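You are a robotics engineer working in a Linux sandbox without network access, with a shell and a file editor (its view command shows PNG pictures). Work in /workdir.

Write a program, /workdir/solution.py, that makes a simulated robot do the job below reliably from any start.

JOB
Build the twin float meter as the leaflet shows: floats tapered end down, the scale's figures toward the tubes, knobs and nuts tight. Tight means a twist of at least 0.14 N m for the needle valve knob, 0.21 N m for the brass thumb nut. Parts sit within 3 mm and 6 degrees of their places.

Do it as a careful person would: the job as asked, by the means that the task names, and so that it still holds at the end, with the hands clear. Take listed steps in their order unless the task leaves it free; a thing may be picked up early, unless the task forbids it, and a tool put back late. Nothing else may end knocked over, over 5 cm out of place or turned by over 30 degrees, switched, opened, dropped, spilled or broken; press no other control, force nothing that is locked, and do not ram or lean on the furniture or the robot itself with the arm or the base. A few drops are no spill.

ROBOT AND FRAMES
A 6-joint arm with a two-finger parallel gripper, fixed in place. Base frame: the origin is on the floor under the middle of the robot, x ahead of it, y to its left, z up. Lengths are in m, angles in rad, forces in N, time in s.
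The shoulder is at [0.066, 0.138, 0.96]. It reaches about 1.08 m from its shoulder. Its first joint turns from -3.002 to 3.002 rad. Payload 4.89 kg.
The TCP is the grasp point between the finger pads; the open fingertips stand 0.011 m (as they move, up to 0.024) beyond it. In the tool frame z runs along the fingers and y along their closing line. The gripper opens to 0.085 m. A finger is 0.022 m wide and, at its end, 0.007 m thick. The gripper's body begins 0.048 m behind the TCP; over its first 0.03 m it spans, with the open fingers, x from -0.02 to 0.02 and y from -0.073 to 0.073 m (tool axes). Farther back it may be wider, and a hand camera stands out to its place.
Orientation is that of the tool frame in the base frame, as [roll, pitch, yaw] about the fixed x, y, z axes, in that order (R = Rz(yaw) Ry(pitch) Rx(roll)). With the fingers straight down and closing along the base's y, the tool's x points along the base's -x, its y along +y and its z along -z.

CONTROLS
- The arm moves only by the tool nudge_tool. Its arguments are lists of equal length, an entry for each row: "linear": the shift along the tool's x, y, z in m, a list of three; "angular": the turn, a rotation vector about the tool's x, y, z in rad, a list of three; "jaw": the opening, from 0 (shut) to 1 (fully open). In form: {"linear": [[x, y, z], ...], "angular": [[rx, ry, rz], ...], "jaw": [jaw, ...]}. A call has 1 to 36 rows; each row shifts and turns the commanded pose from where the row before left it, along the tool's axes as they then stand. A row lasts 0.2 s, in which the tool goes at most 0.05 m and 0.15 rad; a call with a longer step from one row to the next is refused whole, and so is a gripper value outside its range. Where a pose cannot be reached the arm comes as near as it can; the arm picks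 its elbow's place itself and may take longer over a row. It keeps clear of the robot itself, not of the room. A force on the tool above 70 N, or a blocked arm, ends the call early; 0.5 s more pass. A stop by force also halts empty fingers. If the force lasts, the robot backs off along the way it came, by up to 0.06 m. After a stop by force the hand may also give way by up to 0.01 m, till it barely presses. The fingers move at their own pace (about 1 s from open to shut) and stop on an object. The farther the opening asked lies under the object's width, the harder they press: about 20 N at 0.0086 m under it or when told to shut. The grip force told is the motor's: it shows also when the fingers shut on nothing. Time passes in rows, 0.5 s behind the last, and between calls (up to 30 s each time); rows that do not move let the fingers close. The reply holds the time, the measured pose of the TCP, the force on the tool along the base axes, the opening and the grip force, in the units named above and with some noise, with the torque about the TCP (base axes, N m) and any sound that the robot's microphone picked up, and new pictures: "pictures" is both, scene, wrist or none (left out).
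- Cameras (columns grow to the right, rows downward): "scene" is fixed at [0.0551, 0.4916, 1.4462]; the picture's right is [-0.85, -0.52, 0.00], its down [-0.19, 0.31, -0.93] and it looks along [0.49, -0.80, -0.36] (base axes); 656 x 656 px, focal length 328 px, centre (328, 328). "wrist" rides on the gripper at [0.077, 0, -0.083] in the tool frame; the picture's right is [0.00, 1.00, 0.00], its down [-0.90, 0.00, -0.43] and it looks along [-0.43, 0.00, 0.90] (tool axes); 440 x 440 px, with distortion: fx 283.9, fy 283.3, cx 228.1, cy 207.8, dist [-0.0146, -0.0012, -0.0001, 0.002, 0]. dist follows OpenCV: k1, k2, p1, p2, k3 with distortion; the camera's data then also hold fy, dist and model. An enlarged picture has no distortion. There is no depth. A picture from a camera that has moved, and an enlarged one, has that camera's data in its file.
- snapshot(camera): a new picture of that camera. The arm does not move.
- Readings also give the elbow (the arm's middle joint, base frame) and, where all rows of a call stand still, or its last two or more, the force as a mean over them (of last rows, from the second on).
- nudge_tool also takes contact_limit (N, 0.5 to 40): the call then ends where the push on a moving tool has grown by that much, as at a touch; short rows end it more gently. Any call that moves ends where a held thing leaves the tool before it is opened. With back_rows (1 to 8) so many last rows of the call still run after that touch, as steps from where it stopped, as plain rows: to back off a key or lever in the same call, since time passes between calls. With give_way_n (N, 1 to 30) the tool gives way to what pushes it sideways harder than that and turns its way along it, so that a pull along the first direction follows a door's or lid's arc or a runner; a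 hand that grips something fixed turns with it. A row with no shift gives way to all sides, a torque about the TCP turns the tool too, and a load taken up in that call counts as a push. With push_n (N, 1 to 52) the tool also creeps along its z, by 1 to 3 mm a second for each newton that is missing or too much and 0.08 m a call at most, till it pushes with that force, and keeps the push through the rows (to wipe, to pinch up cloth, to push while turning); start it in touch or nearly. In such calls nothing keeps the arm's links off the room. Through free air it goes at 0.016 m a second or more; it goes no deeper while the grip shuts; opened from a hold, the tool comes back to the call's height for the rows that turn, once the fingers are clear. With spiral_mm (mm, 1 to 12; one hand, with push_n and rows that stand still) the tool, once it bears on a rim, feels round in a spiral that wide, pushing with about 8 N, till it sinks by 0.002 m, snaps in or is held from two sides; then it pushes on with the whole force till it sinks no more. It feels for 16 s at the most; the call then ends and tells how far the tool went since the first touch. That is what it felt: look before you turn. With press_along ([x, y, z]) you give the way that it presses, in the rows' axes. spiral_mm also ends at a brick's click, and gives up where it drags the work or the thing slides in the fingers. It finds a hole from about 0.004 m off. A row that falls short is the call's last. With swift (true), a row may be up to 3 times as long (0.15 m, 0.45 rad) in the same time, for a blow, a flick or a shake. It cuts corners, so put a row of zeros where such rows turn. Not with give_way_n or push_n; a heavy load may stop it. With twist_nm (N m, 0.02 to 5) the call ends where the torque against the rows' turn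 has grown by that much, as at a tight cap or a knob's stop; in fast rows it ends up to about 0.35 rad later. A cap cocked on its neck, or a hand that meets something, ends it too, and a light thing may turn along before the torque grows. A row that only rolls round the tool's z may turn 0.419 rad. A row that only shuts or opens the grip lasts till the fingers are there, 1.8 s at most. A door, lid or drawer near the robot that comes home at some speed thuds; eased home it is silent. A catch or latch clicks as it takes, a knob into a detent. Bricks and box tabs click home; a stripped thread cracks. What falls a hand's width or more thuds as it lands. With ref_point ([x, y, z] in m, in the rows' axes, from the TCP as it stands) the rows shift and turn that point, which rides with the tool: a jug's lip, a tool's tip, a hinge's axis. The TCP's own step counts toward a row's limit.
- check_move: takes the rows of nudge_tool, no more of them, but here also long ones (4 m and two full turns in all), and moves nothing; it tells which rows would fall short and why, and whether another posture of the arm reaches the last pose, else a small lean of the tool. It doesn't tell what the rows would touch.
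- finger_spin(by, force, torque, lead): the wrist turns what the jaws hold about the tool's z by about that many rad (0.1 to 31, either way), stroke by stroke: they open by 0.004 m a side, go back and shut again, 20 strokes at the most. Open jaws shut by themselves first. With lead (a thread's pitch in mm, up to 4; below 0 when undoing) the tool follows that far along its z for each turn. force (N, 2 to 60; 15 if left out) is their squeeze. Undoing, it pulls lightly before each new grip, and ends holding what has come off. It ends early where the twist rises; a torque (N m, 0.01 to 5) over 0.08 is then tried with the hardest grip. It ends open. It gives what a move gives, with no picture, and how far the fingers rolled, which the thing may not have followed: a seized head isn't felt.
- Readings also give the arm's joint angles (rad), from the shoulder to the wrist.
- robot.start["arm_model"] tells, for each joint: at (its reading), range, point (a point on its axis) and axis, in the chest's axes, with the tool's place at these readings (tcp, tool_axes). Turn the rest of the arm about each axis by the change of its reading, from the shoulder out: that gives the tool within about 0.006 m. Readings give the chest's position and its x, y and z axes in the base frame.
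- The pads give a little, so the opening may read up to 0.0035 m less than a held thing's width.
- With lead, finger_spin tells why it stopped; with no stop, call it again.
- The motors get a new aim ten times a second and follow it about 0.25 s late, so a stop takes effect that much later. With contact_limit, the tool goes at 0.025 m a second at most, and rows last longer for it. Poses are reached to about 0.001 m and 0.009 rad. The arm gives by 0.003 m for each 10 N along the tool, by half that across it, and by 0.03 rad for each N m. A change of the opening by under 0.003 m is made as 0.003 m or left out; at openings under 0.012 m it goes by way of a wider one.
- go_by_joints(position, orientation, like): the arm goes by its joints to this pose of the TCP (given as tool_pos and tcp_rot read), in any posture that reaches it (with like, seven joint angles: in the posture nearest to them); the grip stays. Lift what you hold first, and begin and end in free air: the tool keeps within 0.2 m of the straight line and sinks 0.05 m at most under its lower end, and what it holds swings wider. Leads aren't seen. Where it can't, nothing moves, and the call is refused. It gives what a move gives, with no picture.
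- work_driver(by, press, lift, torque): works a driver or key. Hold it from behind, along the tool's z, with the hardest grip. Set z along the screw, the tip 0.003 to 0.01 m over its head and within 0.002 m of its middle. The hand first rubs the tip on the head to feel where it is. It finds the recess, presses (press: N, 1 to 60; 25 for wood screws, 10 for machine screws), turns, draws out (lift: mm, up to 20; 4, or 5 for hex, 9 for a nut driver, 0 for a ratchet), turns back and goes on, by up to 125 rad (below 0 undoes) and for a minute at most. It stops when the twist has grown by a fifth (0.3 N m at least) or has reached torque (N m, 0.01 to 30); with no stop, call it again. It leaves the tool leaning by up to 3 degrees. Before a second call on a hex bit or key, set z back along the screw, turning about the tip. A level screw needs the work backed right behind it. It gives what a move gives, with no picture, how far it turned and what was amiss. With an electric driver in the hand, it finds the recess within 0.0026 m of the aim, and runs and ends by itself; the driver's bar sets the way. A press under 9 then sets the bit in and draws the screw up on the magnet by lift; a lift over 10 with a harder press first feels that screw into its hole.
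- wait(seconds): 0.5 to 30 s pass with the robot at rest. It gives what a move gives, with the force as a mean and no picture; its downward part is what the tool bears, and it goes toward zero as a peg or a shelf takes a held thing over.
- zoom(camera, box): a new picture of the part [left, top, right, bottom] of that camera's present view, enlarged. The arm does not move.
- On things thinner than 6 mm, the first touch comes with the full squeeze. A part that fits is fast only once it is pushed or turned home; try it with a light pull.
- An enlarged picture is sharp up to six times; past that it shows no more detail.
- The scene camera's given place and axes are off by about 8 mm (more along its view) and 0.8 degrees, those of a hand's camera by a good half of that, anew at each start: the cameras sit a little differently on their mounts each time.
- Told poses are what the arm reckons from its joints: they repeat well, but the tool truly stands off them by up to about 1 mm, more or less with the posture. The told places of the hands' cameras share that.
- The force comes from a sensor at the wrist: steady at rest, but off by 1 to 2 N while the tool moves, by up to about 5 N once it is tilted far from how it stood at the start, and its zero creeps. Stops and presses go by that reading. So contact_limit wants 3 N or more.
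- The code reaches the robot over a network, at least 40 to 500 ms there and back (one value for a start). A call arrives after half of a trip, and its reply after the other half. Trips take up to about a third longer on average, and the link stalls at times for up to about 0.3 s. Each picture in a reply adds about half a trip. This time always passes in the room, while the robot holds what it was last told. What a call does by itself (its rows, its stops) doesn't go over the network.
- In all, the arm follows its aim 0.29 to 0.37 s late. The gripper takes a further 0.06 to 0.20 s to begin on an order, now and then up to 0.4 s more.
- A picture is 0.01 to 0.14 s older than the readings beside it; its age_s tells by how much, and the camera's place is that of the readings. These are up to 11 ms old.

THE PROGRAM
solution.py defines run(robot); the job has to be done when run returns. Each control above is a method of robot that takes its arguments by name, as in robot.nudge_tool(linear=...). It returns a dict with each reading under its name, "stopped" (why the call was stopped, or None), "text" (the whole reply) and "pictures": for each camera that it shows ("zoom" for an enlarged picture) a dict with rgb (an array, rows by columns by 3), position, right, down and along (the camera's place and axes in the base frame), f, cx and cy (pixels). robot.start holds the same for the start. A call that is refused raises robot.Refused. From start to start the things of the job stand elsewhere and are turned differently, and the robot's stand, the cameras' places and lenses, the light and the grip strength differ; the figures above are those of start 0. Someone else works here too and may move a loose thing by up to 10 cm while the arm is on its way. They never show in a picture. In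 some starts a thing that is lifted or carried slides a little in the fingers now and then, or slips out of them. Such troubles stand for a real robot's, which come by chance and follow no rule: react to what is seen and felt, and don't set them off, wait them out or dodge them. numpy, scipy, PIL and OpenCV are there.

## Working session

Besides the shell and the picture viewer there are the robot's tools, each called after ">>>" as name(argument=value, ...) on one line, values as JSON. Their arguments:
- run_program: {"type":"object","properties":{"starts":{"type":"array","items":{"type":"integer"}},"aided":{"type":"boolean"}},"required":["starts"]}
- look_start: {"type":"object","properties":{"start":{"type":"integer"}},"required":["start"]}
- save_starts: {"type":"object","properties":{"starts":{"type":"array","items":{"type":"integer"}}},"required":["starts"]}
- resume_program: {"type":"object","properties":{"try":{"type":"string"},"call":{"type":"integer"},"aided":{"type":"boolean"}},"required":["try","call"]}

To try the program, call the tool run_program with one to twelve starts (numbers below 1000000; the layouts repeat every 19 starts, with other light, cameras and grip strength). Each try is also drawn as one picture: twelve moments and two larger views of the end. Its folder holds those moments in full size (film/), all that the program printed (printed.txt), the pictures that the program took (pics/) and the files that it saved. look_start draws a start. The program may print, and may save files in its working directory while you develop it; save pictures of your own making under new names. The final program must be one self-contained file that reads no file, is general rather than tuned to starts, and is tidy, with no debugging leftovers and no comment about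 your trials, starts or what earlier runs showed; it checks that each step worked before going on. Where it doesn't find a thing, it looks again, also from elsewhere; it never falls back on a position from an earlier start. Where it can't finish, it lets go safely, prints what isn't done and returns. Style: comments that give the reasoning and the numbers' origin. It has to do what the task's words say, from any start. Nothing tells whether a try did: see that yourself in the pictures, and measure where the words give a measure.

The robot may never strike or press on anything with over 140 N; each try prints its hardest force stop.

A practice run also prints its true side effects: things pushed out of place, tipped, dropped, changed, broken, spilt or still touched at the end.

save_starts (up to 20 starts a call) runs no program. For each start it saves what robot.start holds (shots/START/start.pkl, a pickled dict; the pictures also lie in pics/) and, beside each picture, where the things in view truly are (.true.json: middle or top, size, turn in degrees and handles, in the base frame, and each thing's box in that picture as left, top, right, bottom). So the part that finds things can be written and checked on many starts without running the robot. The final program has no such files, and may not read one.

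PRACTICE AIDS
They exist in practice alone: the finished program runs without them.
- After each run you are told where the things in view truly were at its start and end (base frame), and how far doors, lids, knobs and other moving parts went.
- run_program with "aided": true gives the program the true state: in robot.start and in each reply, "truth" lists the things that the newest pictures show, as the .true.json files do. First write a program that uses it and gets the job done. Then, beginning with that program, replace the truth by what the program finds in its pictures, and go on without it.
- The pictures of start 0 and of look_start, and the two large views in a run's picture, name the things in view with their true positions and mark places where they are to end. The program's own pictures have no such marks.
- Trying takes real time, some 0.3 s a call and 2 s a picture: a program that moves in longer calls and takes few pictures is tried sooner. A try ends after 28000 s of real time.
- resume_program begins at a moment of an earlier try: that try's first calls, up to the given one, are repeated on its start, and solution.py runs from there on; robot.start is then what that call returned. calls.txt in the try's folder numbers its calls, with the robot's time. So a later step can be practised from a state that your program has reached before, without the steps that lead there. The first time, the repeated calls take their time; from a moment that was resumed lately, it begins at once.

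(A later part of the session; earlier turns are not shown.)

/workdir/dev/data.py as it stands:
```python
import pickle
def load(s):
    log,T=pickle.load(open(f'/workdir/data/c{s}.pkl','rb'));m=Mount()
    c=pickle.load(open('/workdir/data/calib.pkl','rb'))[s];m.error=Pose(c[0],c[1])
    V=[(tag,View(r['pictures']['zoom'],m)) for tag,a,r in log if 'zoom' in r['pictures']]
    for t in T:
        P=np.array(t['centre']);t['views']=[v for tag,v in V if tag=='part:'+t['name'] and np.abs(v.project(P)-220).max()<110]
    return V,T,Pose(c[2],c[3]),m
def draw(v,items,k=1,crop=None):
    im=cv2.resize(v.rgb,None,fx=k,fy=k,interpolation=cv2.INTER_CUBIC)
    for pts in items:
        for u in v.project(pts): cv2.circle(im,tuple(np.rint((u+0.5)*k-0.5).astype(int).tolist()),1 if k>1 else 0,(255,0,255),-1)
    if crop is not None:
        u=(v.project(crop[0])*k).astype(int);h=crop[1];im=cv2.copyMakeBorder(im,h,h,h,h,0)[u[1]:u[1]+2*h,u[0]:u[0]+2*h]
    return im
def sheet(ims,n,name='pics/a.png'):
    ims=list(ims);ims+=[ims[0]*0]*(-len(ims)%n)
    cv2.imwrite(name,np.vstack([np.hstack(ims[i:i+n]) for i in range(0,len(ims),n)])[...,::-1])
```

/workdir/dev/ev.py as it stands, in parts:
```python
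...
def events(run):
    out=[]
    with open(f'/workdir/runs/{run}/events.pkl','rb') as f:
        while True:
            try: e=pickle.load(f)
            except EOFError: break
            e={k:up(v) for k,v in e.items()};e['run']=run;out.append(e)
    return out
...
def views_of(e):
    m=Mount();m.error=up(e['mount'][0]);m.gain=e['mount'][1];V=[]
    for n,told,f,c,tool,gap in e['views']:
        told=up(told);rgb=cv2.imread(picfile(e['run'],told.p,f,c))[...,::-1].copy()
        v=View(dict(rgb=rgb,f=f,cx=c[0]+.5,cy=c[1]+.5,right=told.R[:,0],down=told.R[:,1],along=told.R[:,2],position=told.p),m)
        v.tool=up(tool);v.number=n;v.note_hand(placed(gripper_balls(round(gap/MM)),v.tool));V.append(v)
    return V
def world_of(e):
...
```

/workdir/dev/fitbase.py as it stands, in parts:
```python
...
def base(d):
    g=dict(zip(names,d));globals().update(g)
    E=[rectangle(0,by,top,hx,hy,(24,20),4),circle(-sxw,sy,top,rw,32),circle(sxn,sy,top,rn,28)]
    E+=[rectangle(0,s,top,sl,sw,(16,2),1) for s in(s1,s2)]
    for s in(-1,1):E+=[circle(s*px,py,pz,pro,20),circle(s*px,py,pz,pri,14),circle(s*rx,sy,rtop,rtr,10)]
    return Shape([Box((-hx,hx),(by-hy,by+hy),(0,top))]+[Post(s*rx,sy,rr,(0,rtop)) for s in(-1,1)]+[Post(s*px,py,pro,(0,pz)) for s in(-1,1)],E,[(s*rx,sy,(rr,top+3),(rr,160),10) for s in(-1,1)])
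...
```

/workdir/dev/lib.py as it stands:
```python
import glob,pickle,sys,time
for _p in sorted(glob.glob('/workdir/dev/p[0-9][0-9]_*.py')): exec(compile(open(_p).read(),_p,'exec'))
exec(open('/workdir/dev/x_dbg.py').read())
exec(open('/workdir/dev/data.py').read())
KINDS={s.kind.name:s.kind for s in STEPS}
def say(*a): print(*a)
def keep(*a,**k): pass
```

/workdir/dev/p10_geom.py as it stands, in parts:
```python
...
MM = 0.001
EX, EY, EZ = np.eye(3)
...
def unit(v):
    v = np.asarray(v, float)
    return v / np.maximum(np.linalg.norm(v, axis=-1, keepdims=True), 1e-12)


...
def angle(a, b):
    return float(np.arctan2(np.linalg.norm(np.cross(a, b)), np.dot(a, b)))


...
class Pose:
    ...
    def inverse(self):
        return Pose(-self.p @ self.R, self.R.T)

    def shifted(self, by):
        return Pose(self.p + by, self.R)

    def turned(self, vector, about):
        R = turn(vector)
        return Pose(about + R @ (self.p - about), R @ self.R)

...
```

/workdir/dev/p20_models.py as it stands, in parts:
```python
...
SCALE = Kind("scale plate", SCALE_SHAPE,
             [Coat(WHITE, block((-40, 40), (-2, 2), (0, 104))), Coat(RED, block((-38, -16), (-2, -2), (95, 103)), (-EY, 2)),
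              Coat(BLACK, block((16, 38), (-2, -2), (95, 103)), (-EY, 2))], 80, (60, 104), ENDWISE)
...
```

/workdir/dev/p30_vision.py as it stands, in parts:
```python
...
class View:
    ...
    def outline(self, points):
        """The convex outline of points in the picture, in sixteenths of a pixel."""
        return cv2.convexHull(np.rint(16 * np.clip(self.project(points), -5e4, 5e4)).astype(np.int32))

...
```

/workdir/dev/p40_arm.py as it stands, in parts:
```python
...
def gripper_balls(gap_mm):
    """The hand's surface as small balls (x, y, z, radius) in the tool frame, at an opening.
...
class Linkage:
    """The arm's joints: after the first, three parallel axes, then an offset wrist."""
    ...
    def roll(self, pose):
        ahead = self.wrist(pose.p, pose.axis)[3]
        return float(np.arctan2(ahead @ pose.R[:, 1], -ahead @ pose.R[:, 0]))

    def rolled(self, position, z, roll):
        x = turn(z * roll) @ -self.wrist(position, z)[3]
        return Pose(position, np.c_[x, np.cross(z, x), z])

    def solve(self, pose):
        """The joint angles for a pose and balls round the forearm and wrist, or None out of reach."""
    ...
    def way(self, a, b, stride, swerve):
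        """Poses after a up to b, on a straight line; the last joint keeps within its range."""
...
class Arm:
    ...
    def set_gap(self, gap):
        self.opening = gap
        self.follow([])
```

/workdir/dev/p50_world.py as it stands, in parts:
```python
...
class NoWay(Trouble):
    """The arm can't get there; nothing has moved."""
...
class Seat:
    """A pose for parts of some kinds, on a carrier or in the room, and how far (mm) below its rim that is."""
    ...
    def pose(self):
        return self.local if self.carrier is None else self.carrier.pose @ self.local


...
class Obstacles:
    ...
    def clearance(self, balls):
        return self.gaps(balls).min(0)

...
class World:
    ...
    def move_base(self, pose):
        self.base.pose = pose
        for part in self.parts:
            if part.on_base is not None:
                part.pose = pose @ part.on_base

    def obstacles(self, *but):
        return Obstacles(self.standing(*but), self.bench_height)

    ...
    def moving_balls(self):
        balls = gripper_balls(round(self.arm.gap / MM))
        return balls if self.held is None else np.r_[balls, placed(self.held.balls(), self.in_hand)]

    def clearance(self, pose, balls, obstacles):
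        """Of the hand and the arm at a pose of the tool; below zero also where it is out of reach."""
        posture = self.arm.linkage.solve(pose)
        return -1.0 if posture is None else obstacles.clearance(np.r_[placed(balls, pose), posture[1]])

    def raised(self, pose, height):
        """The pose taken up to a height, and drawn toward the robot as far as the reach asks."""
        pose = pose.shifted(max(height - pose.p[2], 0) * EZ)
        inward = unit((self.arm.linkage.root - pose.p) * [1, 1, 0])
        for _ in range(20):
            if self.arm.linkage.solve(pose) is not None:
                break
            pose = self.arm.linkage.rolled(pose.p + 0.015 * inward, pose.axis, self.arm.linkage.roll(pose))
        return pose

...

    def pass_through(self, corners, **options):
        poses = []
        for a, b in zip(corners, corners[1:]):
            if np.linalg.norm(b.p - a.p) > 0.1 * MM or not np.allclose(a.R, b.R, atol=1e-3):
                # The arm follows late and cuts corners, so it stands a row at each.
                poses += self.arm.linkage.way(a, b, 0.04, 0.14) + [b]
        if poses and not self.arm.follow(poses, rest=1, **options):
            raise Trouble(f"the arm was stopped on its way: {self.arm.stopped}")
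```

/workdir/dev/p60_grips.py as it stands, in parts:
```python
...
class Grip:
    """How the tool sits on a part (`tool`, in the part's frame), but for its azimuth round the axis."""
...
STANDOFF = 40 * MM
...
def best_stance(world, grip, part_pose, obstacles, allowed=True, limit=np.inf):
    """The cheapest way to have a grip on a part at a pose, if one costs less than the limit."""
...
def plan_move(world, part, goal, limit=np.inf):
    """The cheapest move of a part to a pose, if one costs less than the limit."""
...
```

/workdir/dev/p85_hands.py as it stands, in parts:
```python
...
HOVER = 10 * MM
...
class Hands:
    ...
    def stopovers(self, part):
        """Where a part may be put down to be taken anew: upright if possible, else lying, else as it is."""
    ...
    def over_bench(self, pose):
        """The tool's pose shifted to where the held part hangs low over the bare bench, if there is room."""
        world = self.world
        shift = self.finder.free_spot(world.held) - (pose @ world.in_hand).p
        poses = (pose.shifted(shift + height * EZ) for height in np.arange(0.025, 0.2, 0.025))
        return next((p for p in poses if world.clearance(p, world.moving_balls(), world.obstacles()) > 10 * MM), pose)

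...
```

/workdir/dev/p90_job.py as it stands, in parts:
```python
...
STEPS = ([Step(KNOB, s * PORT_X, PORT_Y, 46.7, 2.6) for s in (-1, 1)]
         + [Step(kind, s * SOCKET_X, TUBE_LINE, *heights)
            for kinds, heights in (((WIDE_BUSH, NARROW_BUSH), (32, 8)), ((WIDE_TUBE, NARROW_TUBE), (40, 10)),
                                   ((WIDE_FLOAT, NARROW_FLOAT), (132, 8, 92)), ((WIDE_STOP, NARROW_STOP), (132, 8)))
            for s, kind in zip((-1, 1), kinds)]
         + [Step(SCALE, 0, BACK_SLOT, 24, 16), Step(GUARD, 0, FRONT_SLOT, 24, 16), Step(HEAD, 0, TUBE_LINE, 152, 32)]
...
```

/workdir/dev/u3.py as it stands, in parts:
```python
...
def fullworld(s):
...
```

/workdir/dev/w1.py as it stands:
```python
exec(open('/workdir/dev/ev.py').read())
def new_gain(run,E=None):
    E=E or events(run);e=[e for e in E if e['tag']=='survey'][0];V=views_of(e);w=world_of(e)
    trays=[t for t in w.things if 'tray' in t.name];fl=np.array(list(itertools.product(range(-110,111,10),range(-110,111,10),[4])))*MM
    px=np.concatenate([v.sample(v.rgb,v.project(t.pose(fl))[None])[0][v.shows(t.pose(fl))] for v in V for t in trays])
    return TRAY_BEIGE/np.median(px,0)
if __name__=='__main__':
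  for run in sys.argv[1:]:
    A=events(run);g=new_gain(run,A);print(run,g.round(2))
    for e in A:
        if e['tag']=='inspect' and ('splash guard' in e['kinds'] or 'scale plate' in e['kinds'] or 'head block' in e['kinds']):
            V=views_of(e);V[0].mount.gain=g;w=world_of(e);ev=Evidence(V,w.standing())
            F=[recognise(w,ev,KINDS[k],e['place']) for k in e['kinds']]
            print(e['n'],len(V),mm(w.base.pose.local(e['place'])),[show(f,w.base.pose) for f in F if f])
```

>>> resume_program(try="014_start0", call=529, aided=true)

```text
start 0: the program ran to its end; ended at 1424 s after 5 calls; force stops 0; side effects: none; picture: runs/016_start0/film.png
truly, at the start (base frame, m): wide tube bush middle [0.824, -0.324, 0.753], turned -43.0 degrees; wide sight tube middle [0.701, -0.156, 0.794], turned 0.0 degrees; wide float middle [0.672, -0.248, 0.755], turned 132.0 degrees; wide float stop middle [0.75, -0.393, 0.754], turned -154.0 degrees; narrow tube bush middle [0.682, -0.331, 0.753], turned -125.0 degrees; narrow sight tube middle [0.771, -0.345, 0.794], turned -135.0 degrees; narrow float stop middle [0.589, -0.301, 0.75], turned -111.0 degrees; scale plate middle [0.489, -0.708, 0.796], turned -134.0 degrees; splash guard middle [0.449, -0.669, 0.796], turned -134.0 degrees; head block middle [0.362, -0.606, 0.752], turned -36.0 degrees; needle valve knob middle [0.362, -0.686, 0.759], turned -112.0 degrees; brass thumb nut middle [0.541, -0.615, 0.751], turned 137.0 degrees; needle valve knob middle [0.457, -0.547, 0.759], turned 48.0 degrees; brass thumb nut middle [0.286, -0.666, 0.752], turned 123.0 degrees
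truly, at the end (base frame, m): wide sight tube middle [0.619, -0.467, 0.83], turned -100.0 degrees; wide float stop middle [0.75, -0.393, 0.754], turned -154.0 degrees; narrow tube bush middle [0.588, -0.499, 0.781], turned 120.0 degrees; narrow sight tube middle [0.764, -0.352, 0.795], turned -136.0 degrees; narrow float middle [0.586, -0.5, 0.791], turned 97.0 degrees; narrow float stop middle [0.589, -0.301, 0.75], turned -111.0 degrees; scale plate middle [0.508, -0.689, 0.796], turned -132.0 degrees; splash guard middle [0.471, -0.646, 0.803], turned -132.0 degrees; head block middle [0.368, -0.606, 0.752], turned -35.0 degrees; needle valve knob middle [0.542, -0.47, 0.796], turned -85.0 degrees; brass thumb nut middle [0.555, -0.594, 0.751], turned 140.0 degrees; needle valve knob middle [0.59, -0.421, 0.796], turned 52.0 degrees; brass thumb nut middle [0.303, -0.656, 0.752], turned 126.0 degrees; frame parts tray middle [0.43, -0.621, 0.75], turned -132.0 degrees; float meter base middle [0.597, -0.477, 0.832], turned -135.0 degrees; float meter leaflet middle [0.771, -0.64, 0.873], turned -137.0 degrees
Traceback (most recent call last):
  File "solution.py", line 2418, in run
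    assert job.hands.advance(part,seat)
           ~~~~~~~~~~~~~~~~~^^^^^^^^^^^
  File "solution.py", line 1880, in advance
    self.pick(part, move)
    ~~~~~~~~~^^^^^^^^^^^^
  File "solution.py", line 1897, in pick
    raise Trouble("it isn't where it was seen")
<run_path>.Trouble: it isn't where it was seen
```

```bash
cd /workdir; awk '/===== scale/{n++} n>=1' runs/014_start4/log.txt | grep -v "  lower" | head -24 | cut -c1-200; cat dev/p80_finder.py
```

```text
  1351  500 ===== scale plate
  1351  500 plan seat 0.43 grip [-0.0, -1.6, 98.9] 10 slant 10
  1355  502 hover scale plate q1.62 c0.88 s0.00 e0.74 n75 at [277.0, 16.0, 56.0] tilt 0 [0.1, -0.1, -0.0]
  1362  505 shut 79.9 38.2 [-0.2  0.3  0.5]
  1373  509 inhand 0.87 87 [0.92, 0.22, 0.35, 0.42, 0.36] True [0.5, -0.1, 0.1] [-0.1  0.1  0.1] gap 79.9
  1376  511 inhand 0.92 87 [0.93, 0.23, 0.34, 0.42, 0.4] True [-0.2, 0.0, 0.0] [-0.1  0.  -0. ] gap 79.9
  1389  515 feel [0.0, 0.0, 0.0] above 0.1 off [0.6, 0.1, 0.1]
  1392  516 slot end False [44.2, 0.2, 9.9] [ 0.9  0.8 -0.4]
  1395  517 righted False [-0.8 -0.8 -1. ] [ 0.13 -0.13 -0.03] [3.6, 0.6, 9.7]
  1398  519 slot above -0.0
  1408  525 inspect 2 ['scale plate q1.46 c0.84 s0.00 e0.62 n169 at [280.0, 15.0, 56.0] tilt 0']
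  1408  525 plan seat 0.43 grip [-0.0, -1.6, 98.9] 10 slant 10
  1415  527 hover scale plate q1.67 c0.88 s0.00 e0.80 n75 at [280.0, 15.0, 56.0] tilt 0 [-0.3, -0.0, -0.0]
  1421  530 shut 79.9 38.5 [-0.7  0.2  0.3]
  1433  534 inhand 0.92 87 [0.92, 0.24, 0.37, 0.36, 0.36] True [0.1, -0.3, 0.0] [-0.1  0.1 -0.2] gap 79.9
  1435  536 inhand 0.92 86 [0.93, 0.24, 0.3, 0.42, 0.4] True [-0.1, 0.0, 0.0] [0. 0. 0.] gap 79.9
  1448  540 feel [0.0, 0.0, 0.0] above 0.1 off [0.2, -0.4, 0.1]
  1451  541 slot end False [44.3, 0.3, 9.9] [-0.4  1.7  0.4]
  1454  542 righted False [-0.6 -1.  -0.4] [ 0.02 -0.19 -0.06] [3.2, 0.3, 9.9]
  1458  544 slot above -0.1
  1468  550 inspect 2 ['scale plate q1.46 c0.85 s0.00 e0.61 n169 at [280.0, 15.0, 56.0] tilt 0']
  1468  550 plan seat 0.43 grip [-0.0, -1.6, 98.9] 10 slant 10
  1476  552 hover scale plate q1.74 c0.88 s0.00 e0.86 n75 at [280.0, 16.0, 56.0] tilt 0 [0.1, -0.4, -0.0]
  1482  555 shut 79.9 39.0 [-0.6  0.3  2.9]


# --------------------------------------------------------- finding the parts

# Till they are found, the things on the bench are taken to fill these boxes: the tallest loose
# part stands 108 mm high, the base's rods 184 mm and the leaflet, behind them, 270 mm.
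UNSEEN_FIXTURES = Thing("fixtures", Shape([Box((-700, 700), (-400, 400), (0, 200)),
                                           Box((-700, 700), (50, 400), (0, 280))], [], clear=True))
UNSEEN_PARTS = Thing("loose parts", Shape([Box((-600, 600), (-320, 400), (0, 112))], [], clear=True))

# Places (m, in the base's frame) that are looked at from two sides each, and those sides' azimuths.
SURVEYS = ((((-0.33, -0.04), (0, -0.04), (0.33, -0.04)), (0.65, -0.65)),
           (((0.42, -0.12), (0.14, -0.14), (-0.14, -0.14), (-0.42, -0.12), (-0.36, 0.16), (0, 0.06), (0.36, 0.16)),
            (1.2, -1.2)))

# The paints in the order in which they are looked for, the doubtful ones last, and the quality from
# which a finding is beyond doubt. Right ones reach 1.3 to 1.9, but only about 1 for glass and white.
SURE = {WHITE: 1.0, BLUE: 1.3, GREEN: 1.3, ORANGE: 1.3, YELLOW: 1.3, BRASS: 1.3, RED: 1.25, GLASS: 0.95, BLACK: 1.2}
DOUBT = 0.3  # a finding so far under that still counts if there is no better one
IN_PLACE = 0.5  # the share of that quality that is asked of a part in the meter, where others hide much of it


class Finder:
    def __init__(self, world):
        self.world, self.eyes = world, Eyes(world)
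        self.bench, self.outline = None, None

    @property
    def front(self):
        return self.bench.yaw - np.pi / 2

    def find_fixtures(self):
        """Finds the base, and calibrates the camera on it; then the leaflet, the trays and the parts."""
        world, eyes = self.world, self.eyes
        self.bench = UNSEEN_FIXTURES.pose = find_bench(world.robot.start["pictures"]["scene"])
        world.things = [UNSEEN_FIXTURES]
        for aside in (0, 0.4, -0.4):
            overview = eyes.look(self.bench((0, -0.05, 0)), 2, self.front + aside, 0.25, 0.62)
            fit = spot_base(overview, self.bench, 0.25, 0.5)
            if fit.support > 0.35:
                break
        else:
            raise Trouble("the meter's base wasn't found")
        self.bench = UNSEEN_PARTS.pose = world.base.pose = level_pose((*fit.pose.p[:2], BENCH_HEIGHT), fit.pose.yaw)
        leaflet = Thing("leaflet", LEAFLET, spot_leaflet(overview, self.bench), LEAFLET_COATS)
        world.things = [UNSEEN_PARTS, leaflet]
        self.calibrate()
        self.bench, leaflet.pose = world.base.pose, spot_leaflet(overview, world.base.pose)

        views = self.survey(*SURVEYS[0])
        self.outline = bench_outline([overview] + views)
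        tube_tray, frame_tray = (Thing("tray", fit.shape, fit.pose) for fit in spot_trays(overview, views, self.bench))
        world.things = [leaflet, tube_tray, frame_tray]
        eyes.mount.gain = TRAY_BEIGE / tray_colour(overview, [tube_tray, frame_tray])
        world.holders = [Seat([kind], at_mm(x, y, TRAY_FLOOR), tube_tray, 12)
                         for kind, (x, y, _) in zip((WIDE_TUBE, NARROW_TUBE), TUBE_HOLDERS)]
        world.holders += [Seat([SCALE, GUARD], at_mm(0, y, TRAY_FLOOR), frame_tray, 16) for y in (SCALE_HOLDER, GUARD_HOLDER)]
        with self.wary():
            self.sort_out(views)

    def calibrate(self):
        """Looks at the base from far, near and all round: only so do a shift and a turn of the camera differ."""
        world, eyes, fits = self.world, self.eyes, []
        middle = world.base.pose((0, -0.008, 0.04))
        for aside, slant, distance in ((0, 0.25, 0.6), (1.4, 0.54, 0.34), (0, 0.69, 0.34), (-1.4, 0.54, 0.34),
                                       (-0.3, 0.3, 0.3), (0.7, 0.14, 0.34), (-0.7, 0.5, 0.45)):
            fit = spot_base(eyes.look(middle, 0.19, self.front + aside, slant, distance), world.base.pose, 0.04, 0.12)
            say("calib", round(fit.support, 2), mm(fit.pose.p - world.base.pose.p))  #D
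            if fit.support > 0.45:
                fits.append(fit)
            if len(fits) == 5:
                break
        if len(fits) < 3:
            raise Trouble("the meter's base wasn't seen well enough")
        world.base.pose = calibrate(eyes.mount, fits)
        say("mount", mm(eyes.mount.error.p), np.degrees(turn_vector(eyes.mount.error.R)).round(2), eyes.mount.gain.round(2))  #D

    @contextlib.contextmanager
    def wary(self):
        """While a part is missing it may stand anywhere, so the hand keeps above all of them."""
        self.world.things.append(UNSEEN_PARTS)
        try:
            yield
        finally:
            self.world.things.remove(UNSEEN_PARTS)

    def survey(self, places, asides):
        """Four enlarged pictures from each standpoint: the smallest part needs about 2 pixels a mm."""
        views = []
        for k, (x, y) in enumerate(places):
            for aside in asides[::(-1) ** k]:
                try:
                    self.eyes.face(self.bench((x, y, 0)), self.front + aside, 0.55, 0.5)
                except NoWay:
                    continue
                camera = self.eyes.camera_at(self.world.arm.pose)
                views += [self.eyes.zoom(camera((right, down, 0.5)), 0.25) for right in (-0.11, 0.11) for down in (-0.125, 0.085)]
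        return views

    def missing(self, paint):
        return [part for part in self.world.parts if part.pose is None and part.kind.paint is paint]

    def sort_out(self, views):
        """Finds the missing parts that some views of the bench hint at."""
        for paint, sure in SURE.items():
            doubtful = []
            for place in self.likely_places(views, paint):
                finding = self.inspect(paint, place)
                if finding is not None and finding.quality > sure:
                    self.accept(finding)
                elif finding is not None:
                    doubtful.append(finding)
            for finding in sorted(doubtful, key=lambda f: -f.quality):
                if any(part.kind is finding.kind for part in self.missing(paint)) and self.is_new(finding.middle):
                    self.accept(finding)

    def loose_kinds(self, paint):
        return list(dict.fromkeys(p.kind for p in self.world.parts if p.on_base is None and p.kind.paint is paint))

    def is_new(self, place):
        return all(np.linalg.norm(part.middle - place) > 10 * MM for part in self.world.parts if part.pose is not None)

    def likely_places(self, views, paint):
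        """Yields places worth a close look, the likeliest first, for as long as a part of the paint is missing."""
        plan, tried = Plan(self.bench((0, 0.05, 0)), 0.6, 3 * MM), []
        on_bench = np.zeros(plan.places.shape[:2], np.uint8)
        cv2.fillConvexPoly(on_bench, np.rint((self.outline - plan.corner) / plan.cell).astype(np.int32), 1)
        on_bench = cv2.dilate(on_bench, np.ones((5, 5)))
        # A part's middle is about 10 mm up, or 50 mm if it is tall or has fallen on the base.
        for height in (50, 10) if paint in (GLASS, WHITE) else (10, 50):
            if not self.missing(paint):
                return
            evidence, kinds = Evidence(views, self.world.standing()), [part.kind for part in self.missing(paint)]
            places = evidence.spots(paint, plan, BENCH_HEIGHT + height * MM, on_bench, 10 if paint is BLACK else 6)
            places += [seat.pose(kind.shape.middle) for seat in self.world.holders for kind in set(kinds) if kind in seat.kinds]
            guesses = [recognise(self.world, evidence, kind, place, False) for place in places for kind in set(kinds)]
            guesses = sorted((g for g in guesses if g is not None and g.quality > 0.45), key=lambda g: -g.quality)
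            say("guesses", kinds[0].name, height, [(round(g.quality, 2), self.bench.local(g.middle).round(3).tolist()) for g in guesses[:5]])  #D
            looks = len(kinds) + 2
            for guess in guesses:
                if looks and self.missing(paint) and self.is_new(guess.middle) and all(
                        np.linalg.norm(guess.middle - place) > 15 * MM for place in tried):
                    looks -= 1
                    tried.append(guess.middle)
                    yield guess.middle

    def inspect(self, paint, place):
        """The loose part of a paint that close looks at a place show, if any."""
        kinds, views, best = self.loose_kinds(paint), [], None
        span = max(kind.shape.size for kind in kinds) + 0.035
        # Starting on the side where the hand is saves a swing.
        side = np.sign(self.bench.local(self.eyes.camera_at(self.world.arm.pose).p - place + self.bench.p)[0]) or 1
        for aside, slant in ((0.7, 0.55), (-0.7, 0.42), (0, 0.72)):
            try:
                views.append(self.eyes.look(place, span, self.front + side * aside, slant, 0.3))
            except NoWay:
                continue
            if len(views) > 1:
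                evidence = Evidence(views, self.world.standing())
                findings = [f for f in (recognise(self.world, evidence, kind, place) for kind in kinds) if f is not None]
                best = max(findings, key=lambda f: f.quality, default=None)
                say("inspect", len(views), [show(f, self.bench) for f in findings])  #D
                keep("inspect", self.world, views=views, kinds=[k.name for k in kinds], place=place)  #D
                if best is None or not SURE[paint] - 2 * DOUBT < best.quality < SURE[paint] + 0.1:
                    break
                place = best.middle
        return best if best is not None and best.quality > SURE[paint] - DOUBT else None

    def accept(self, finding):
        """Gives the pose to a missing part of its kind; with none missing, someone has moved a known one."""
        parts = [part for part in self.world.parts if part.kind is finding.kind and part.on_base is None]
        min(parts, key=lambda p: 0 if p.pose is None else np.linalg.norm(p.middle - finding.middle)).pose = finding.pose

    def find(self, part, last_seen=None):
        """Looks for a part where it was last seen, then all over the bench, from ever more sides."""
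        with self.wary():
            finding = None if last_seen is None else self.inspect(part.kind.paint, last_seen)
            if finding is not None and finding.quality > SURE[part.kind.paint] - DOUBT / 2:
                self.accept(finding)
            for places, asides in SURVEYS:
                if part.pose is None:
                    self.sort_out(self.survey(places, asides))
        return part.pose is not None

    def fit_base(self, view):
        """Corrects the base's pose by a view of it. False if the view doesn't show it there."""
        world = self.world
        others = [(part.shape, part.pose) for part in world.parts if part.on_base is not None or part is world.held]
        for search in (3, 12):
            fit = Fit([view], BASE, world.base.pose, (search / 2, 2, 1.5, 1, 1, 0.8), LEVEL, others, search)
            say("base", mm(fit.pose.p - world.base.pose.p), round(np.degrees(fit.pose.yaw - world.base.pose.yaw), 2), round(fit.support, 2), fit.points)  #D
            if fit.support > 0.42:
                world.move_base(fit.pose)
                return True
        return False

    def mounted_pose(self, views, part, poses):
        """The pose near one of some poses in the meter at which the views show a part, if they do."""
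        if not views:
            return None
        eye, middle = np.mean([view.camera.p for view in views], 0), poses[0](part.shape.middle)
        known = []
        for thing in self.world.standing(part):
            # Only what is opaque and nearer hides the part's paint.
            hides = isinstance(thing, Part) and thing.kind.coats[0].paint not in (GLASS, PANE) and (
                np.linalg.norm(thing.middle - eye) < np.linalg.norm(middle - eye))
            known.append(Thing(thing.name, thing.shape, thing.pose, thing.coats if hides else ()))
        evidence = Evidence(views, known)
        best = max((Finding(evidence, views, part.kind, pose, (5, 5, 0.2, 1e3, 1e3, 1e3), 3) for pose in poses),
                   key=lambda finding: finding.quality)
        say("mounted", len(views), show(best, self.world.base.pose), mm(best.pose.p - poses[0].p))  #D
        return best.pose if best.quality > IN_PLACE * SURE[part.kind.paint] else None

    def find_base(self):
        """Looks for the base from high above, after someone has moved it."""
        world = self.world
        for aside in (0, 0.8, -0.8):
            view = self.eyes.look(world.base.pose.p, 0.42, self.front + aside, 0.2, 0.5)
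            if self.fit_base(view):
                return
            before, fit = world.base.pose, spot_base(view, world.base.pose, 0.12, 0.8)
            world.move_base(level_pose((*fit.pose.p[:2], BENCH_HEIGHT), fit.pose.yaw))
            if self.fit_base(view):
                return
            world.move_base(before)
        raise Trouble("the meter's base wasn't found again")

    def free_spot(self, part):
        """The roomiest place on the bare bench before the base, where a part can be stood or laid."""
        places = self.bench([(x, y, 0) for x in np.arange(-0.2, 0.21, 0.02) for y in np.arange(-0.22, -0.11, 0.015)])
        things = self.world.standing(part)
        # Low things such as a tray's rim hinder the hand less than tall ones.
        room = np.min([np.maximum(solid.distance(thing.pose.local(places + 2 * MM * EZ)), 0)
                       * (1.6 if solid.high[2] < 13 * MM else 1) for thing in things for solid in thing.shape.solids], 0)
        edge = np.array([cv2.pointPolygonTest(self.outline, tuple(place[:2]), True) for place in places])
        return places[np.minimum(room, edge).argmax()]
```

```bash
cd /workdir; cat > /tmp/d4.py <<'E'
exec(open('/workdir/dev/ev.py').read())
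E=events('014_start4')
e=[e for e in E if e['tag']=='inhand' and e['n']==509][0]
sv=[x for x in E if x['tag']=='survey'][0]
w=world_of(e)
import pickle
st=pickle.load(open('/workdir/shots/4/start.pkl','rb'));w.arm.linkage=Linkage(st)
step=STEPS[10];seat=Seat([step.kind],step.release,w.base,step.depth)
stance=best_stance(w,Grip(SCALE,w.in_hand.inverse()),seat.pose,w.obstacles(),np.array([True,False]))
print('stance',stance.cost,stance.pose and stance.pose.p, w.arm.linkage.solve(stance.pose)[0].round(2))
hover=stance.pose.shifted((seat.depth+HOVER)*EZ)
print('now',w.arm.aim.p,w.arm.linkage.solve(w.arm.aim)[0].round(2),'hover',hover.p)
balls=w.moving_balls();obs=w.obstacles();start=w.arm.aim;goal=hover;way=w.arm.linkage.way
for height in np.arange(min(start.p[2], goal.p[2]), max(start.p[2], goal.p[2]) + 0.3, 0.025):
    up, over = w.raised(start, height), w.raised(goal, height)
    legs = [(up, over, 15 * MM)]+[(a, b, 0.0) for a, b in ((start, up), (goal, over)) if np.linalg.norm((b.p - a.p)[:2]) > MM]
    print(round(height,3),(over.p-goal.p).round(3),[round(1000*min(w.clearance(pose,balls,obs) for pose in [b]+way(a,b,0.02,0.12)+([a] if room else [])),1) for a,b,room in legs])
for dz in np.arange(0,0.2,0.02): 
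    s=w.arm.linkage.solve(hover.shifted(dz*EZ));print(round(dz,2),None if s is None else s[0].round(2), round(1000*w.clearance(hover.shifted(dz*EZ),balls,obs),1))
E
python3 /tmp/d4.py
```

```text
stance 0.2921548263804154 [ 0.76309193 -0.43192473  0.8632959 ] [-0.72  1.05  0.66  1.53  1.56  0.07]
now [ 0.6692 -0.2527  0.8653] [-0.61  0.61  1.47  1.91  1.54  0.17] hover [ 0.76309193 -0.43192473  0.8892959 ]
0.865 [0. 0. 0.] [np.float64(-9.4)]
0.89 [0.    0.    0.001] [np.float64(-8.1)]
0.915 [0.    0.    0.026] [np.float64(-8.1)]
0.94 [0.    0.    0.051] [np.float64(-9.1)]
0.965 [0.    0.    0.076] [np.float64(-9.4)]
0.99 [0.    0.    0.101] [np.float64(-1.0)]
1.015 [-0.013  0.008  0.126] [np.float64(8.4), np.float64(-2.5)]
1.04 [-0.026  0.016  0.151] [np.float64(18.3), np.float64(-7.6)]
1.065 [-0.038  0.024  0.176] [np.float64(25.0), np.float64(-9.8)]
1.09 [-0.038  0.024  0.201] [np.float64(25.0), np.float64(-10.3)]
1.115 [-0.051  0.031  0.226] [np.float64(25.0), np.float64(-10.0)]
1.14 [-0.064  0.039  0.251] [np.float64(300.9), np.float64(-12.4)]
1.165 [-0.077  0.047  0.276] [np.float64(325.9), np.float64(-11.7)]
0.0 [-0.72  1.04  0.61  1.48  1.56  0.07] 6.8
0.02 [-0.72  1.03  0.57  1.43  1.56  0.07] 7.6
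0.04 [-0.72  1.03  0.52  1.38  1.56  0.07] 7.6
0.06 [-0.72  1.04  0.46  1.32  1.56  0.07] 7.6
0.08 [-0.72  1.05  0.39  1.26  1.56  0.07] 7.6
0.1 [-0.72  1.07  0.29  1.19  1.56  0.07] 8.8
0.12 None -1000.0
0.14 None -1000.0
0.16 None -1000.0
0.18 None -1000.0
```

```bash
cd /workdir; python3 - <<'E'
p='/workdir/dev/p50_world.py';s=open(p).read()
a=s.index("    def raised(self");b=s.index("    def pass_through")
s=s[:a]+'''    def climb(self, pose, height, balls):
        """Corner poses from a pose up to a height. Where the reach ends, the hand goes on leaning
        toward the robot about its lowest point, and then is drawn toward the robot."""
        linkage = self.arm.linkage
        line = [pose.shifted(up * EZ) for up in np.linspace(0, max(height - pose.p[2], 0), 25)]
        straight = next((p for p in line[::-1] if linkage.solve(p) is not None), pose)
        top, inward = line[-1], unit((linkage.root - pose.p) * [1, 1, 0])
        foot = min(top(balls[::5, :3]), key=lambda point: point[2])
        for k in range(24):
            if linkage.solve(top) is not None:
                break
            moved = top.turned(0.05 * np.cross(EZ, inward), foot) if k < 6 else top.shifted(0.015 * inward)
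            top = linkage.rolled(moved.p, moved.axis, linkage.roll(top))
        return [pose, straight, top]

    def route(self, goal, balls):
        """Corner poses of the lowest clear way to the goal: those up and across, and those down again.

        Nothing on the bench overhangs, so straight up and down are clear wherever their ends are.
        """
        start, way = self.arm.aim, self.arm.linkage.way
        obstacles = self.obstacles()
        for height in np.arange(min(start.p[2], goal.p[2]), max(start.p[2], goal.p[2]) + 0.3, 0.025):
            up, down = self.climb(start, height, balls), self.climb(goal, height, balls)
            legs = [(up[2], down[2], 15 * MM)] + [(a, b, 0.0) for _, a, b in (up, down) if a is not b]
            if all(self.clearance(pose, balls, obstacles) > room
                   for a, b, room in legs for pose in [b] + way(a, b, 0.02, 0.12) + ([a] if room else [])):
                return up + down[2:], down[::-1]
        raise NoWay("no clear way for the arm")

    def travel(self, goal, gap=None):
        """Goes to a pose by a clear way; on top of it the fingers take on a new opening, if one is given."""
        if self.held is not None:
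            # The part may have slid in the fingers, so it comes down slowly and stops at a touch.
            across, down = self.route(goal, self.moving_balls())
            self.pass_through(across)
            self.pass_through(down, contact_limit=8)
        elif gap is None or abs(gap - self.arm.gap) < 1.5 * MM:
            across, down = self.route(goal, self.moving_balls())
            self.pass_through(across + down[1:])
        else:
            across, down = self.route(goal, np.r_[self.moving_balls(), gripper_balls(round(gap / MM))])
            self.pass_through(across)
            self.arm.set_gap(gap)
            self.pass_through(down)

'''+s[b:]
open(p,'w').write(s)
E
cat dev/u3.py; cat dev/lib.py; grep -n "raised\|\.route(" dev/p*.py
```

```text
import sys;__name__='x';exec(open('dev/t15.py').read())
class R: pass
def fullworld(s):
    w0,V,T,P,vs=mkworld(s);r=R();r.start=pickle.load(open(f'shots/{s}/start.pkl','rb'))
    w=World(r);w.base.pose=P;w.things=[t for t in w0.things if not isinstance(t,Part)];w.parts=[t for t in w0.things if isinstance(t,Part)]
    for t in T:
        if t['name'] in KINDS and not KINDS[t['name']].plate:
            k=KINDS[t['name']];pose=level_pose([*t['centre'][:2],t['foot_top_z'][0]],np.radians(t['yaw']))
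            if t['tilt']>3:
                f=recognise(w,Evidence(t['views'],[]),k,np.array(t['centre']));pose=f.pose
            w.parts.append(Part(k,pose))
    f=Finder(w);f.bench=P;f.outline=P([(-.53,-.249,0),(.53,-.249,0),(.53,.37,0),(-.53,.37,0)])[:,:2].astype(np.float32)
    tray=[t for t in w.things if t.shape is FRAME_TRAY][0]
    w.holders=[Seat([SCALE, GUARD], at_mm(0, y, TRAY_FLOOR), tray, 16) for y in (SCALE_HOLDER, GUARD_HOLDER)]
    return w,f,Hands(w,f)
if __name__=='x' and sys.argv[0].endswith('u3.py'):
  for s in map(int,sys.argv[1:]):
    w,f,h=fullworld(s);line=f'{s} spot {mm(f.bench.local(f.free_spot(None)))}'
    for st in STEPS:
        seat=Seat([st.kind],st.release,w.base,st.depth);part=min((p for p in w.parts if p.kind is st.kind and p.on_base is None),key=lambda p:np.linalg.norm(p.middle-seat.pose.p))
        t0=time.time();m=plan_move(w,part,seat.pose,6)
        if m.take is None:
            ms=[plan_move(w,part,g.pose) for g in h.stopovers(part)[:2]];line+=f' | {st.kind.name} STAGE {[round(m.cost,1) for m in ms]} t{time.time()-t0:.1f}'
        else: line+=f' | {m.cost:.1f} L{np.degrees(angle(m.grip.tool.axis,-EZ)):.0f} b{m.grip.bearing*1000:.0f}'+(f' t{time.time()-t0:.1f}' if time.time()-t0>2 else '')
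        part.on_base=st.release;w.move_base(w.base.pose)
        if st.kind in THREADS: sc=Screwing(h,part);line+=f' W{sc.low:.2f}:{sc.high:.2f}'
        part.on_base=st.end;w.move_base(w.base.pose)
    print(line,flush=True)
import glob,pickle,sys,time
for _p in sorted(glob.glob('/workdir/dev/p[0-9][0-9]_*.py')): exec(compile(open(_p).read(),_p,'exec'))
exec(open('/workdir/dev/x_dbg.py').read())
exec(open('/workdir/dev/data.py').read())
KINDS={s.kind.name:s.kind for s in STEPS}
def say(*a): print(*a)
def keep(*a,**k): pass
dev/p50_world.py:166:            across, down = self.route(goal, self.moving_balls())
dev/p50_world.py:170:            across, down = self.route(goal, self.moving_balls())
dev/p50_world.py:173:            across, down = self.route(goal, np.r_[self.moving_balls(), gripper_balls(round(gap / MM))])
```

```bash
cd /workdir; cat > dev/u4.py <<'E'
import sys;A=sys.argv[1:];sys.argv=['x'];exec(open('dev/u3.py').read())
def go(w,goal,gap=None,tag=''):
    balls=w.moving_balls() if gap is None else np.r_[w.moving_balls(),gripper_balls(round(gap/MM))]
    try: across,down=w.route(goal,balls)
    except NoWay: print('   NOWAY',tag);across=None
    if across is not None and (across[1] is not across[2] or down[0] is not down[1]): print('   lean',tag,round(np.degrees(angle(across[1].axis,across[2].axis))),round(np.degrees(angle(down[0].axis,down[1].axis))))
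    w.arm.aim=w.arm.pose=goal
    if gap: w.arm.gap=gap
for s in map(int,A):
    w,f,h=fullworld(s);print(s,'dist',round(np.linalg.norm((w.base.pose.p-w.arm.linkage.root)[:2]),3),flush=True)
    for st in STEPS:
        seat=Seat([st.kind],st.release,w.base,st.depth);part=min((p for p in w.parts if p.kind is st.kind and p.on_base is None),key=lambda p:np.linalg.norm(p.middle-seat.pose.p))
        m=plan_move(w,part,seat.pose,6)
        if m.take is None:
            g=h.stopovers(part)[0];part.pose=g.pose;m=plan_move(w,part,seat.pose)
        n=st.kind.name
        go(w,m.take.pose.shifted(STANDOFF*EZ),m.take.gap,n+' take')
        w.held=part;w.in_hand=m.grip.tool.inverse() ;w.in_hand=m.take.pose.inverse()@m.start;w.arm.gap=st.kind.width
        stance=best_stance(w,Grip(part.kind,w.in_hand.inverse()),seat.pose,w.obstacles(),np.array([True,False]) if st.kind.plate else True)
        hover=stance.pose.shifted((seat.depth+HOVER)*EZ)
        if st.kind.plate: go(w,h.over_bench(hover),None,n+' bench')
        go(w,hover,None,n+' hover')
        w.held=None;w.arm.aim=w.arm.pose=stance.pose.shifted(STANDOFF*EZ);w.arm.gap=stance.gap
        part.on_base=st.end;w.move_base(w.base.pose)
E
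export OMP_NUM_THREADS=1; (python3 dev/u4.py 0 1 2 3 4 5 6 7 8 9 > /tmp/a.txt 2>&1 & python3 dev/u4.py 10 11 12 13 14 15 16 17 18 > /tmp/b.txt 2>&1; wait); cat /tmp/a.txt /tmp/b.txt | cut -c1-200
```

```text
0 dist 0.719
1 dist 0.632
2 dist 0.576
3 dist 0.575
   lean narrow float stop hover 3 0
4 dist 0.79
   lean narrow sight tube take 0 3
   lean narrow sight tube hover 9 0
   lean narrow float take 0 6
   lean narrow float hover 6 0
   lean scale plate hover 0 3
5 dist 0.598
6 dist 0.773
   lean wide sight tube take 0 3
   lean wide sight tube hover 9 0
   lean narrow sight tube take 0 3
   lean narrow sight tube hover 9 0
   lean wide float stop hover 3 0
   lean narrow float stop take 0 6
   lean narrow float stop hover 6 0
   lean brass thumb nut hover 3 0
7 dist 0.668
8 dist 0.697
   lean wide sight tube take 0 3
   lean wide sight tube hover 9 0
   lean narrow sight tube hover 3 0
9 dist 0.732
   lean wide sight tube take 0 6
   lean wide sight tube hover 9 0
10 dist 0.673
   lean wide float stop take 0 3
   lean wide float stop hover 6 0
11 dist 0.718
12 dist 0.792
   lean wide tube bush take 0 3
   lean wide tube bush hover 9 0
   lean narrow tube bush take 0 6
   lean narrow tube bush hover 9 0
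   lean wide sight tube hover 3 0
   lean narrow sight tube hover 3 0
   lean narrow float stop take 0 3
   lean narrow float stop hover 3 0
   lean scale plate take 0 3
   lean scale plate bench 3 0
   lean scale plate hover 0 6
13 dist 0.724
   lean narrow tube bush hover 3 0
14 dist 0.695
   lean narrow tube bush take 0 6
   lean narrow tube bush hover 6 0
15 dist 0.724
   lean wide sight tube hover 3 0
   lean wide float take 0 9
   lean wide float hover 9 0
16 dist 0.625
17 dist 0.647
   lean wide float stop take 0 6
   lean wide float stop hover 6 0
18 dist 0.669
```

```bash
cd /workdir; cat dev/w2.py; grep -h "mounted . scale" runs/01[0-4]_start*/log.txt | cut -c1-150 | sort -k7 | head -50; sed -n '/^class Finding/,/^def /p' dev/p65_recognise.py
```

```text
__name__='x';exec(open('/workdir/dev/w1.py').read())
# right-case and wrong-case qualities of the glance
def fin(w):
    f=Finder.__new__(Finder);f.world=w;return f
import io
for run in sys.argv[1:]:
    A=events(run);g=new_gain(run,A);print(run)
    for i,e in enumerate(A):
        if e['tag']=='check':
            V=views_of(e);V[0].mount.gain=g;w=world_of(e)
            part=min([p for p in w.parts if p.name==e['part']],key=lambda p:np.linalg.norm(p.pose.p-e['pose'].p))
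            fin(w).mounted_pose(V,part,[e['pose']])
            b=[x for x in A[:i] if x['tag']=='base'][-1]
            V=views_of(b);V[0].mount.gain=g
            print('      NEG',end=' ');fin(w).mounted_pose(V,part,[e['pose']])
  1604  610 mounted 2 scale plate q0.39 c0.08 s0.10 e0.48 n62 at [0.0, 34.0, 76.0] tilt 0 [-0.1, -0.1, 0.1]
  1589  603 mounted 2 scale plate q0.39 c0.10 s0.14 e0.50 n61 at [0.0, 34.0, 76.0] tilt 0 [-0.2, -0.1, -0.1]
  1273  481 mounted 2 scale plate q0.44 c0.22 s0.13 e0.44 n60 at [0.0, 34.0, 76.0] tilt 0 [-0.0, 0.0, 0.1]
  1352  480 mounted 2 scale plate q0.46 c0.13 s0.10 e0.51 n61 at [0.0, 34.0, 76.0] tilt 0 [-0.0, -0.2, 0.3]
  1577  597 mounted 1 scale plate q0.48 c0.08 s0.08 e0.47 n54 at [0.0, 34.0, 76.0] tilt 0 [-0.2, -0.1, -0.3]
  1275  463 mounted 2 scale plate q0.50 c0.08 s0.08 e0.60 n60 at [0.0, 34.0, 76.0] tilt 0 [-0.0, 0.0, 0.1]
  1353  481 mounted 2 scale plate q0.63 c0.37 s0.21 e0.57 n62 at [0.0, 34.0, 76.0] tilt 0 [-0.0, -0.1, 0.5]
  1264  457 mounted 1 scale plate q0.72 c0.24 s0.08 e0.57 n45 at [-0.0, 34.0, 76.0] tilt 0 [0.2, 0.1, -0.0]
  1341  475 mounted 1 scale plate q0.80 c0.40 s0.02 e0.42 n45 at [0.0, 34.0, 76.0] tilt 0 [-0.1, -0.2, 0.4]
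  1340  474 mounted 1 scale plate q0.81 c0.42 s0.05 e0.45 n47 at [0.0, 34.0, 76.0] tilt 0 [-0.0, -0.1, 0.3]
  1263  475 mounted 1 scale plate q0.95 c0.41 s0.06 e0.59 n48 at [0.0, 34.0, 76.0] tilt 0 [-0.1, -0.0, -0.4]
class Finding:
    """A part fitted to some views from a first pose, and how well they bear it out.

    `cover` is the share of its outline that has the right paint, `spill` the share of the rim
    round it that has its paint too, and `support` the share of its edges that are seen.
    """

    def __init__(self, evidence, views, kind, pose, stiffness, search):
        others = [(thing.shape, thing.pose) for thing in evidence.known
                  if np.linalg.norm(thing.middle - pose.p) < thing.shape.size / 2 + 0.12]
        wide = max(kind.shape.size / 30 / MM, 2.5)
        fit = Fit(views, kind.shape, pose, (wide, 0.8 * wide, 0.6 * wide, 1.5, 1.5, 1, 1), stiffness, others, search)
        self.kind, self.pose, self.support, self.points = kind, fit.pose, fit.support, fit.points
        inside, outside = [[0]], [[-1]]
        for view, slack in zip(views, fit.slack):
            pose, labels = fit.pose.shifted(slack), np.zeros(view.rgb.shape[:2], np.uint8)
            for k, coat in enumerate(kind.coats):
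                if coat.shows(pose.local(view.camera.p)):
                    cv2.fillConvexPoly(labels, view.outline(pose(coat.points)), k + 1, shift=4)
            scale = view.scale(pose(kind.shape.middle))
            rim = cv2.dilate(labels, np.ones((round(6 * MM * scale) | 1,) * 2)) > 0
            free, stride = np.isinf(view.hand_depth), max(round((scale * 0.7 * MM) ** 2), 1)
            inside += [evidence.votes(view, coat.paint)[(labels == k + 1) & free][::stride]
                       for k, coat in enumerate(kind.coats) if coat.paint is not PANE]
            outside.append(evidence.votes(view, kind.paint)[rim & (labels == 0) & free][::stride])
        self.cover, self.spill = (np.maximum(v, 0).sum() / max(np.abs(v).sum(), 0.5 * len(v))
                                  for v in map(np.concatenate, (inside, outside)))
        discord = 0.1 * np.mean((fit.slack ** 2).sum(1)) / (2 * MM) ** 2
        # What shows less than a third of its edges proves little.
        whole = sum(len(kind.shape.contour(fit.pose.local(view.camera.p)).points) for view in views)
        self.quality = (self.cover - self.spill + self.support - discord) * min(3 * self.points / whole, 1)

    @property
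    def middle(self):
        return self.pose(self.kind.shape.middle)


def resting(world, evidence, views, kind, pose, search):
```

```bash
cd /workdir; cat dev/w1.py | head -20; cat > /tmp/sc.py <<'E'
exec(open('/workdir/dev/ev.py').read())
ims=[]
for run in ['014_start3','014_start0','014_start7']:
    for e in events(run):
        if e['tag'] in('check','examine') and e['part']=='scale plate' and len(ims)<9:
            for v in views_of(e):
                im=v.rgb.copy();c=v.outline(e['pose'](SCALE.coats[0].points))
                cv2.polylines(im,[c],True,(255,0,255),1,shift=4);ims.append(cv2.resize(im,(420,420)))
    ims=ims[:3*(['014_start3','014_start0','014_start7'].index(run)+1)]
while len(ims)%3: ims.append(ims[0]*0)
cv2.imwrite('/workdir/pics/a.png',np.vstack([np.hstack(ims[i:i+3]) for i in range(0,len(ims),3)])[...,::-1])
E
python3 /tmp/sc.py
```

```text
exec(open('/workdir/dev/ev.py').read())
def new_gain(run,E=None):
    E=E or events(run);e=[e for e in E if e['tag']=='survey'][0];V=views_of(e);w=world_of(e)
    trays=[t for t in w.things if 'tray' in t.name];fl=np.array(list(itertools.product(range(-110,111,10),range(-110,111,10),[4])))*MM
    px=np.concatenate([v.sample(v.rgb,v.project(t.pose(fl))[None])[0][v.shows(t.pose(fl))] for v in V for t in trays])
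    return TRAY_BEIGE/np.median(px,0)
if __name__=='__main__':
  for run in sys.argv[1:]:
    A=events(run);g=new_gain(run,A);print(run,g.round(2))
    for e in A:
        if e['tag']=='inspect' and ('splash guard' in e['kinds'] or 'scale plate' in e['kinds'] or 'head block' in e['kinds']):
            V=views_of(e);V[0].mount.gain=g;w=world_of(e);ev=Evidence(V,w.standing())
            F=[recognise(w,ev,KINDS[k],e['place']) for k in e['kinds']]
            print(e['n'],len(V),mm(w.base.pose.local(e['place'])),[show(f,w.base.pose) for f in F if f])
```

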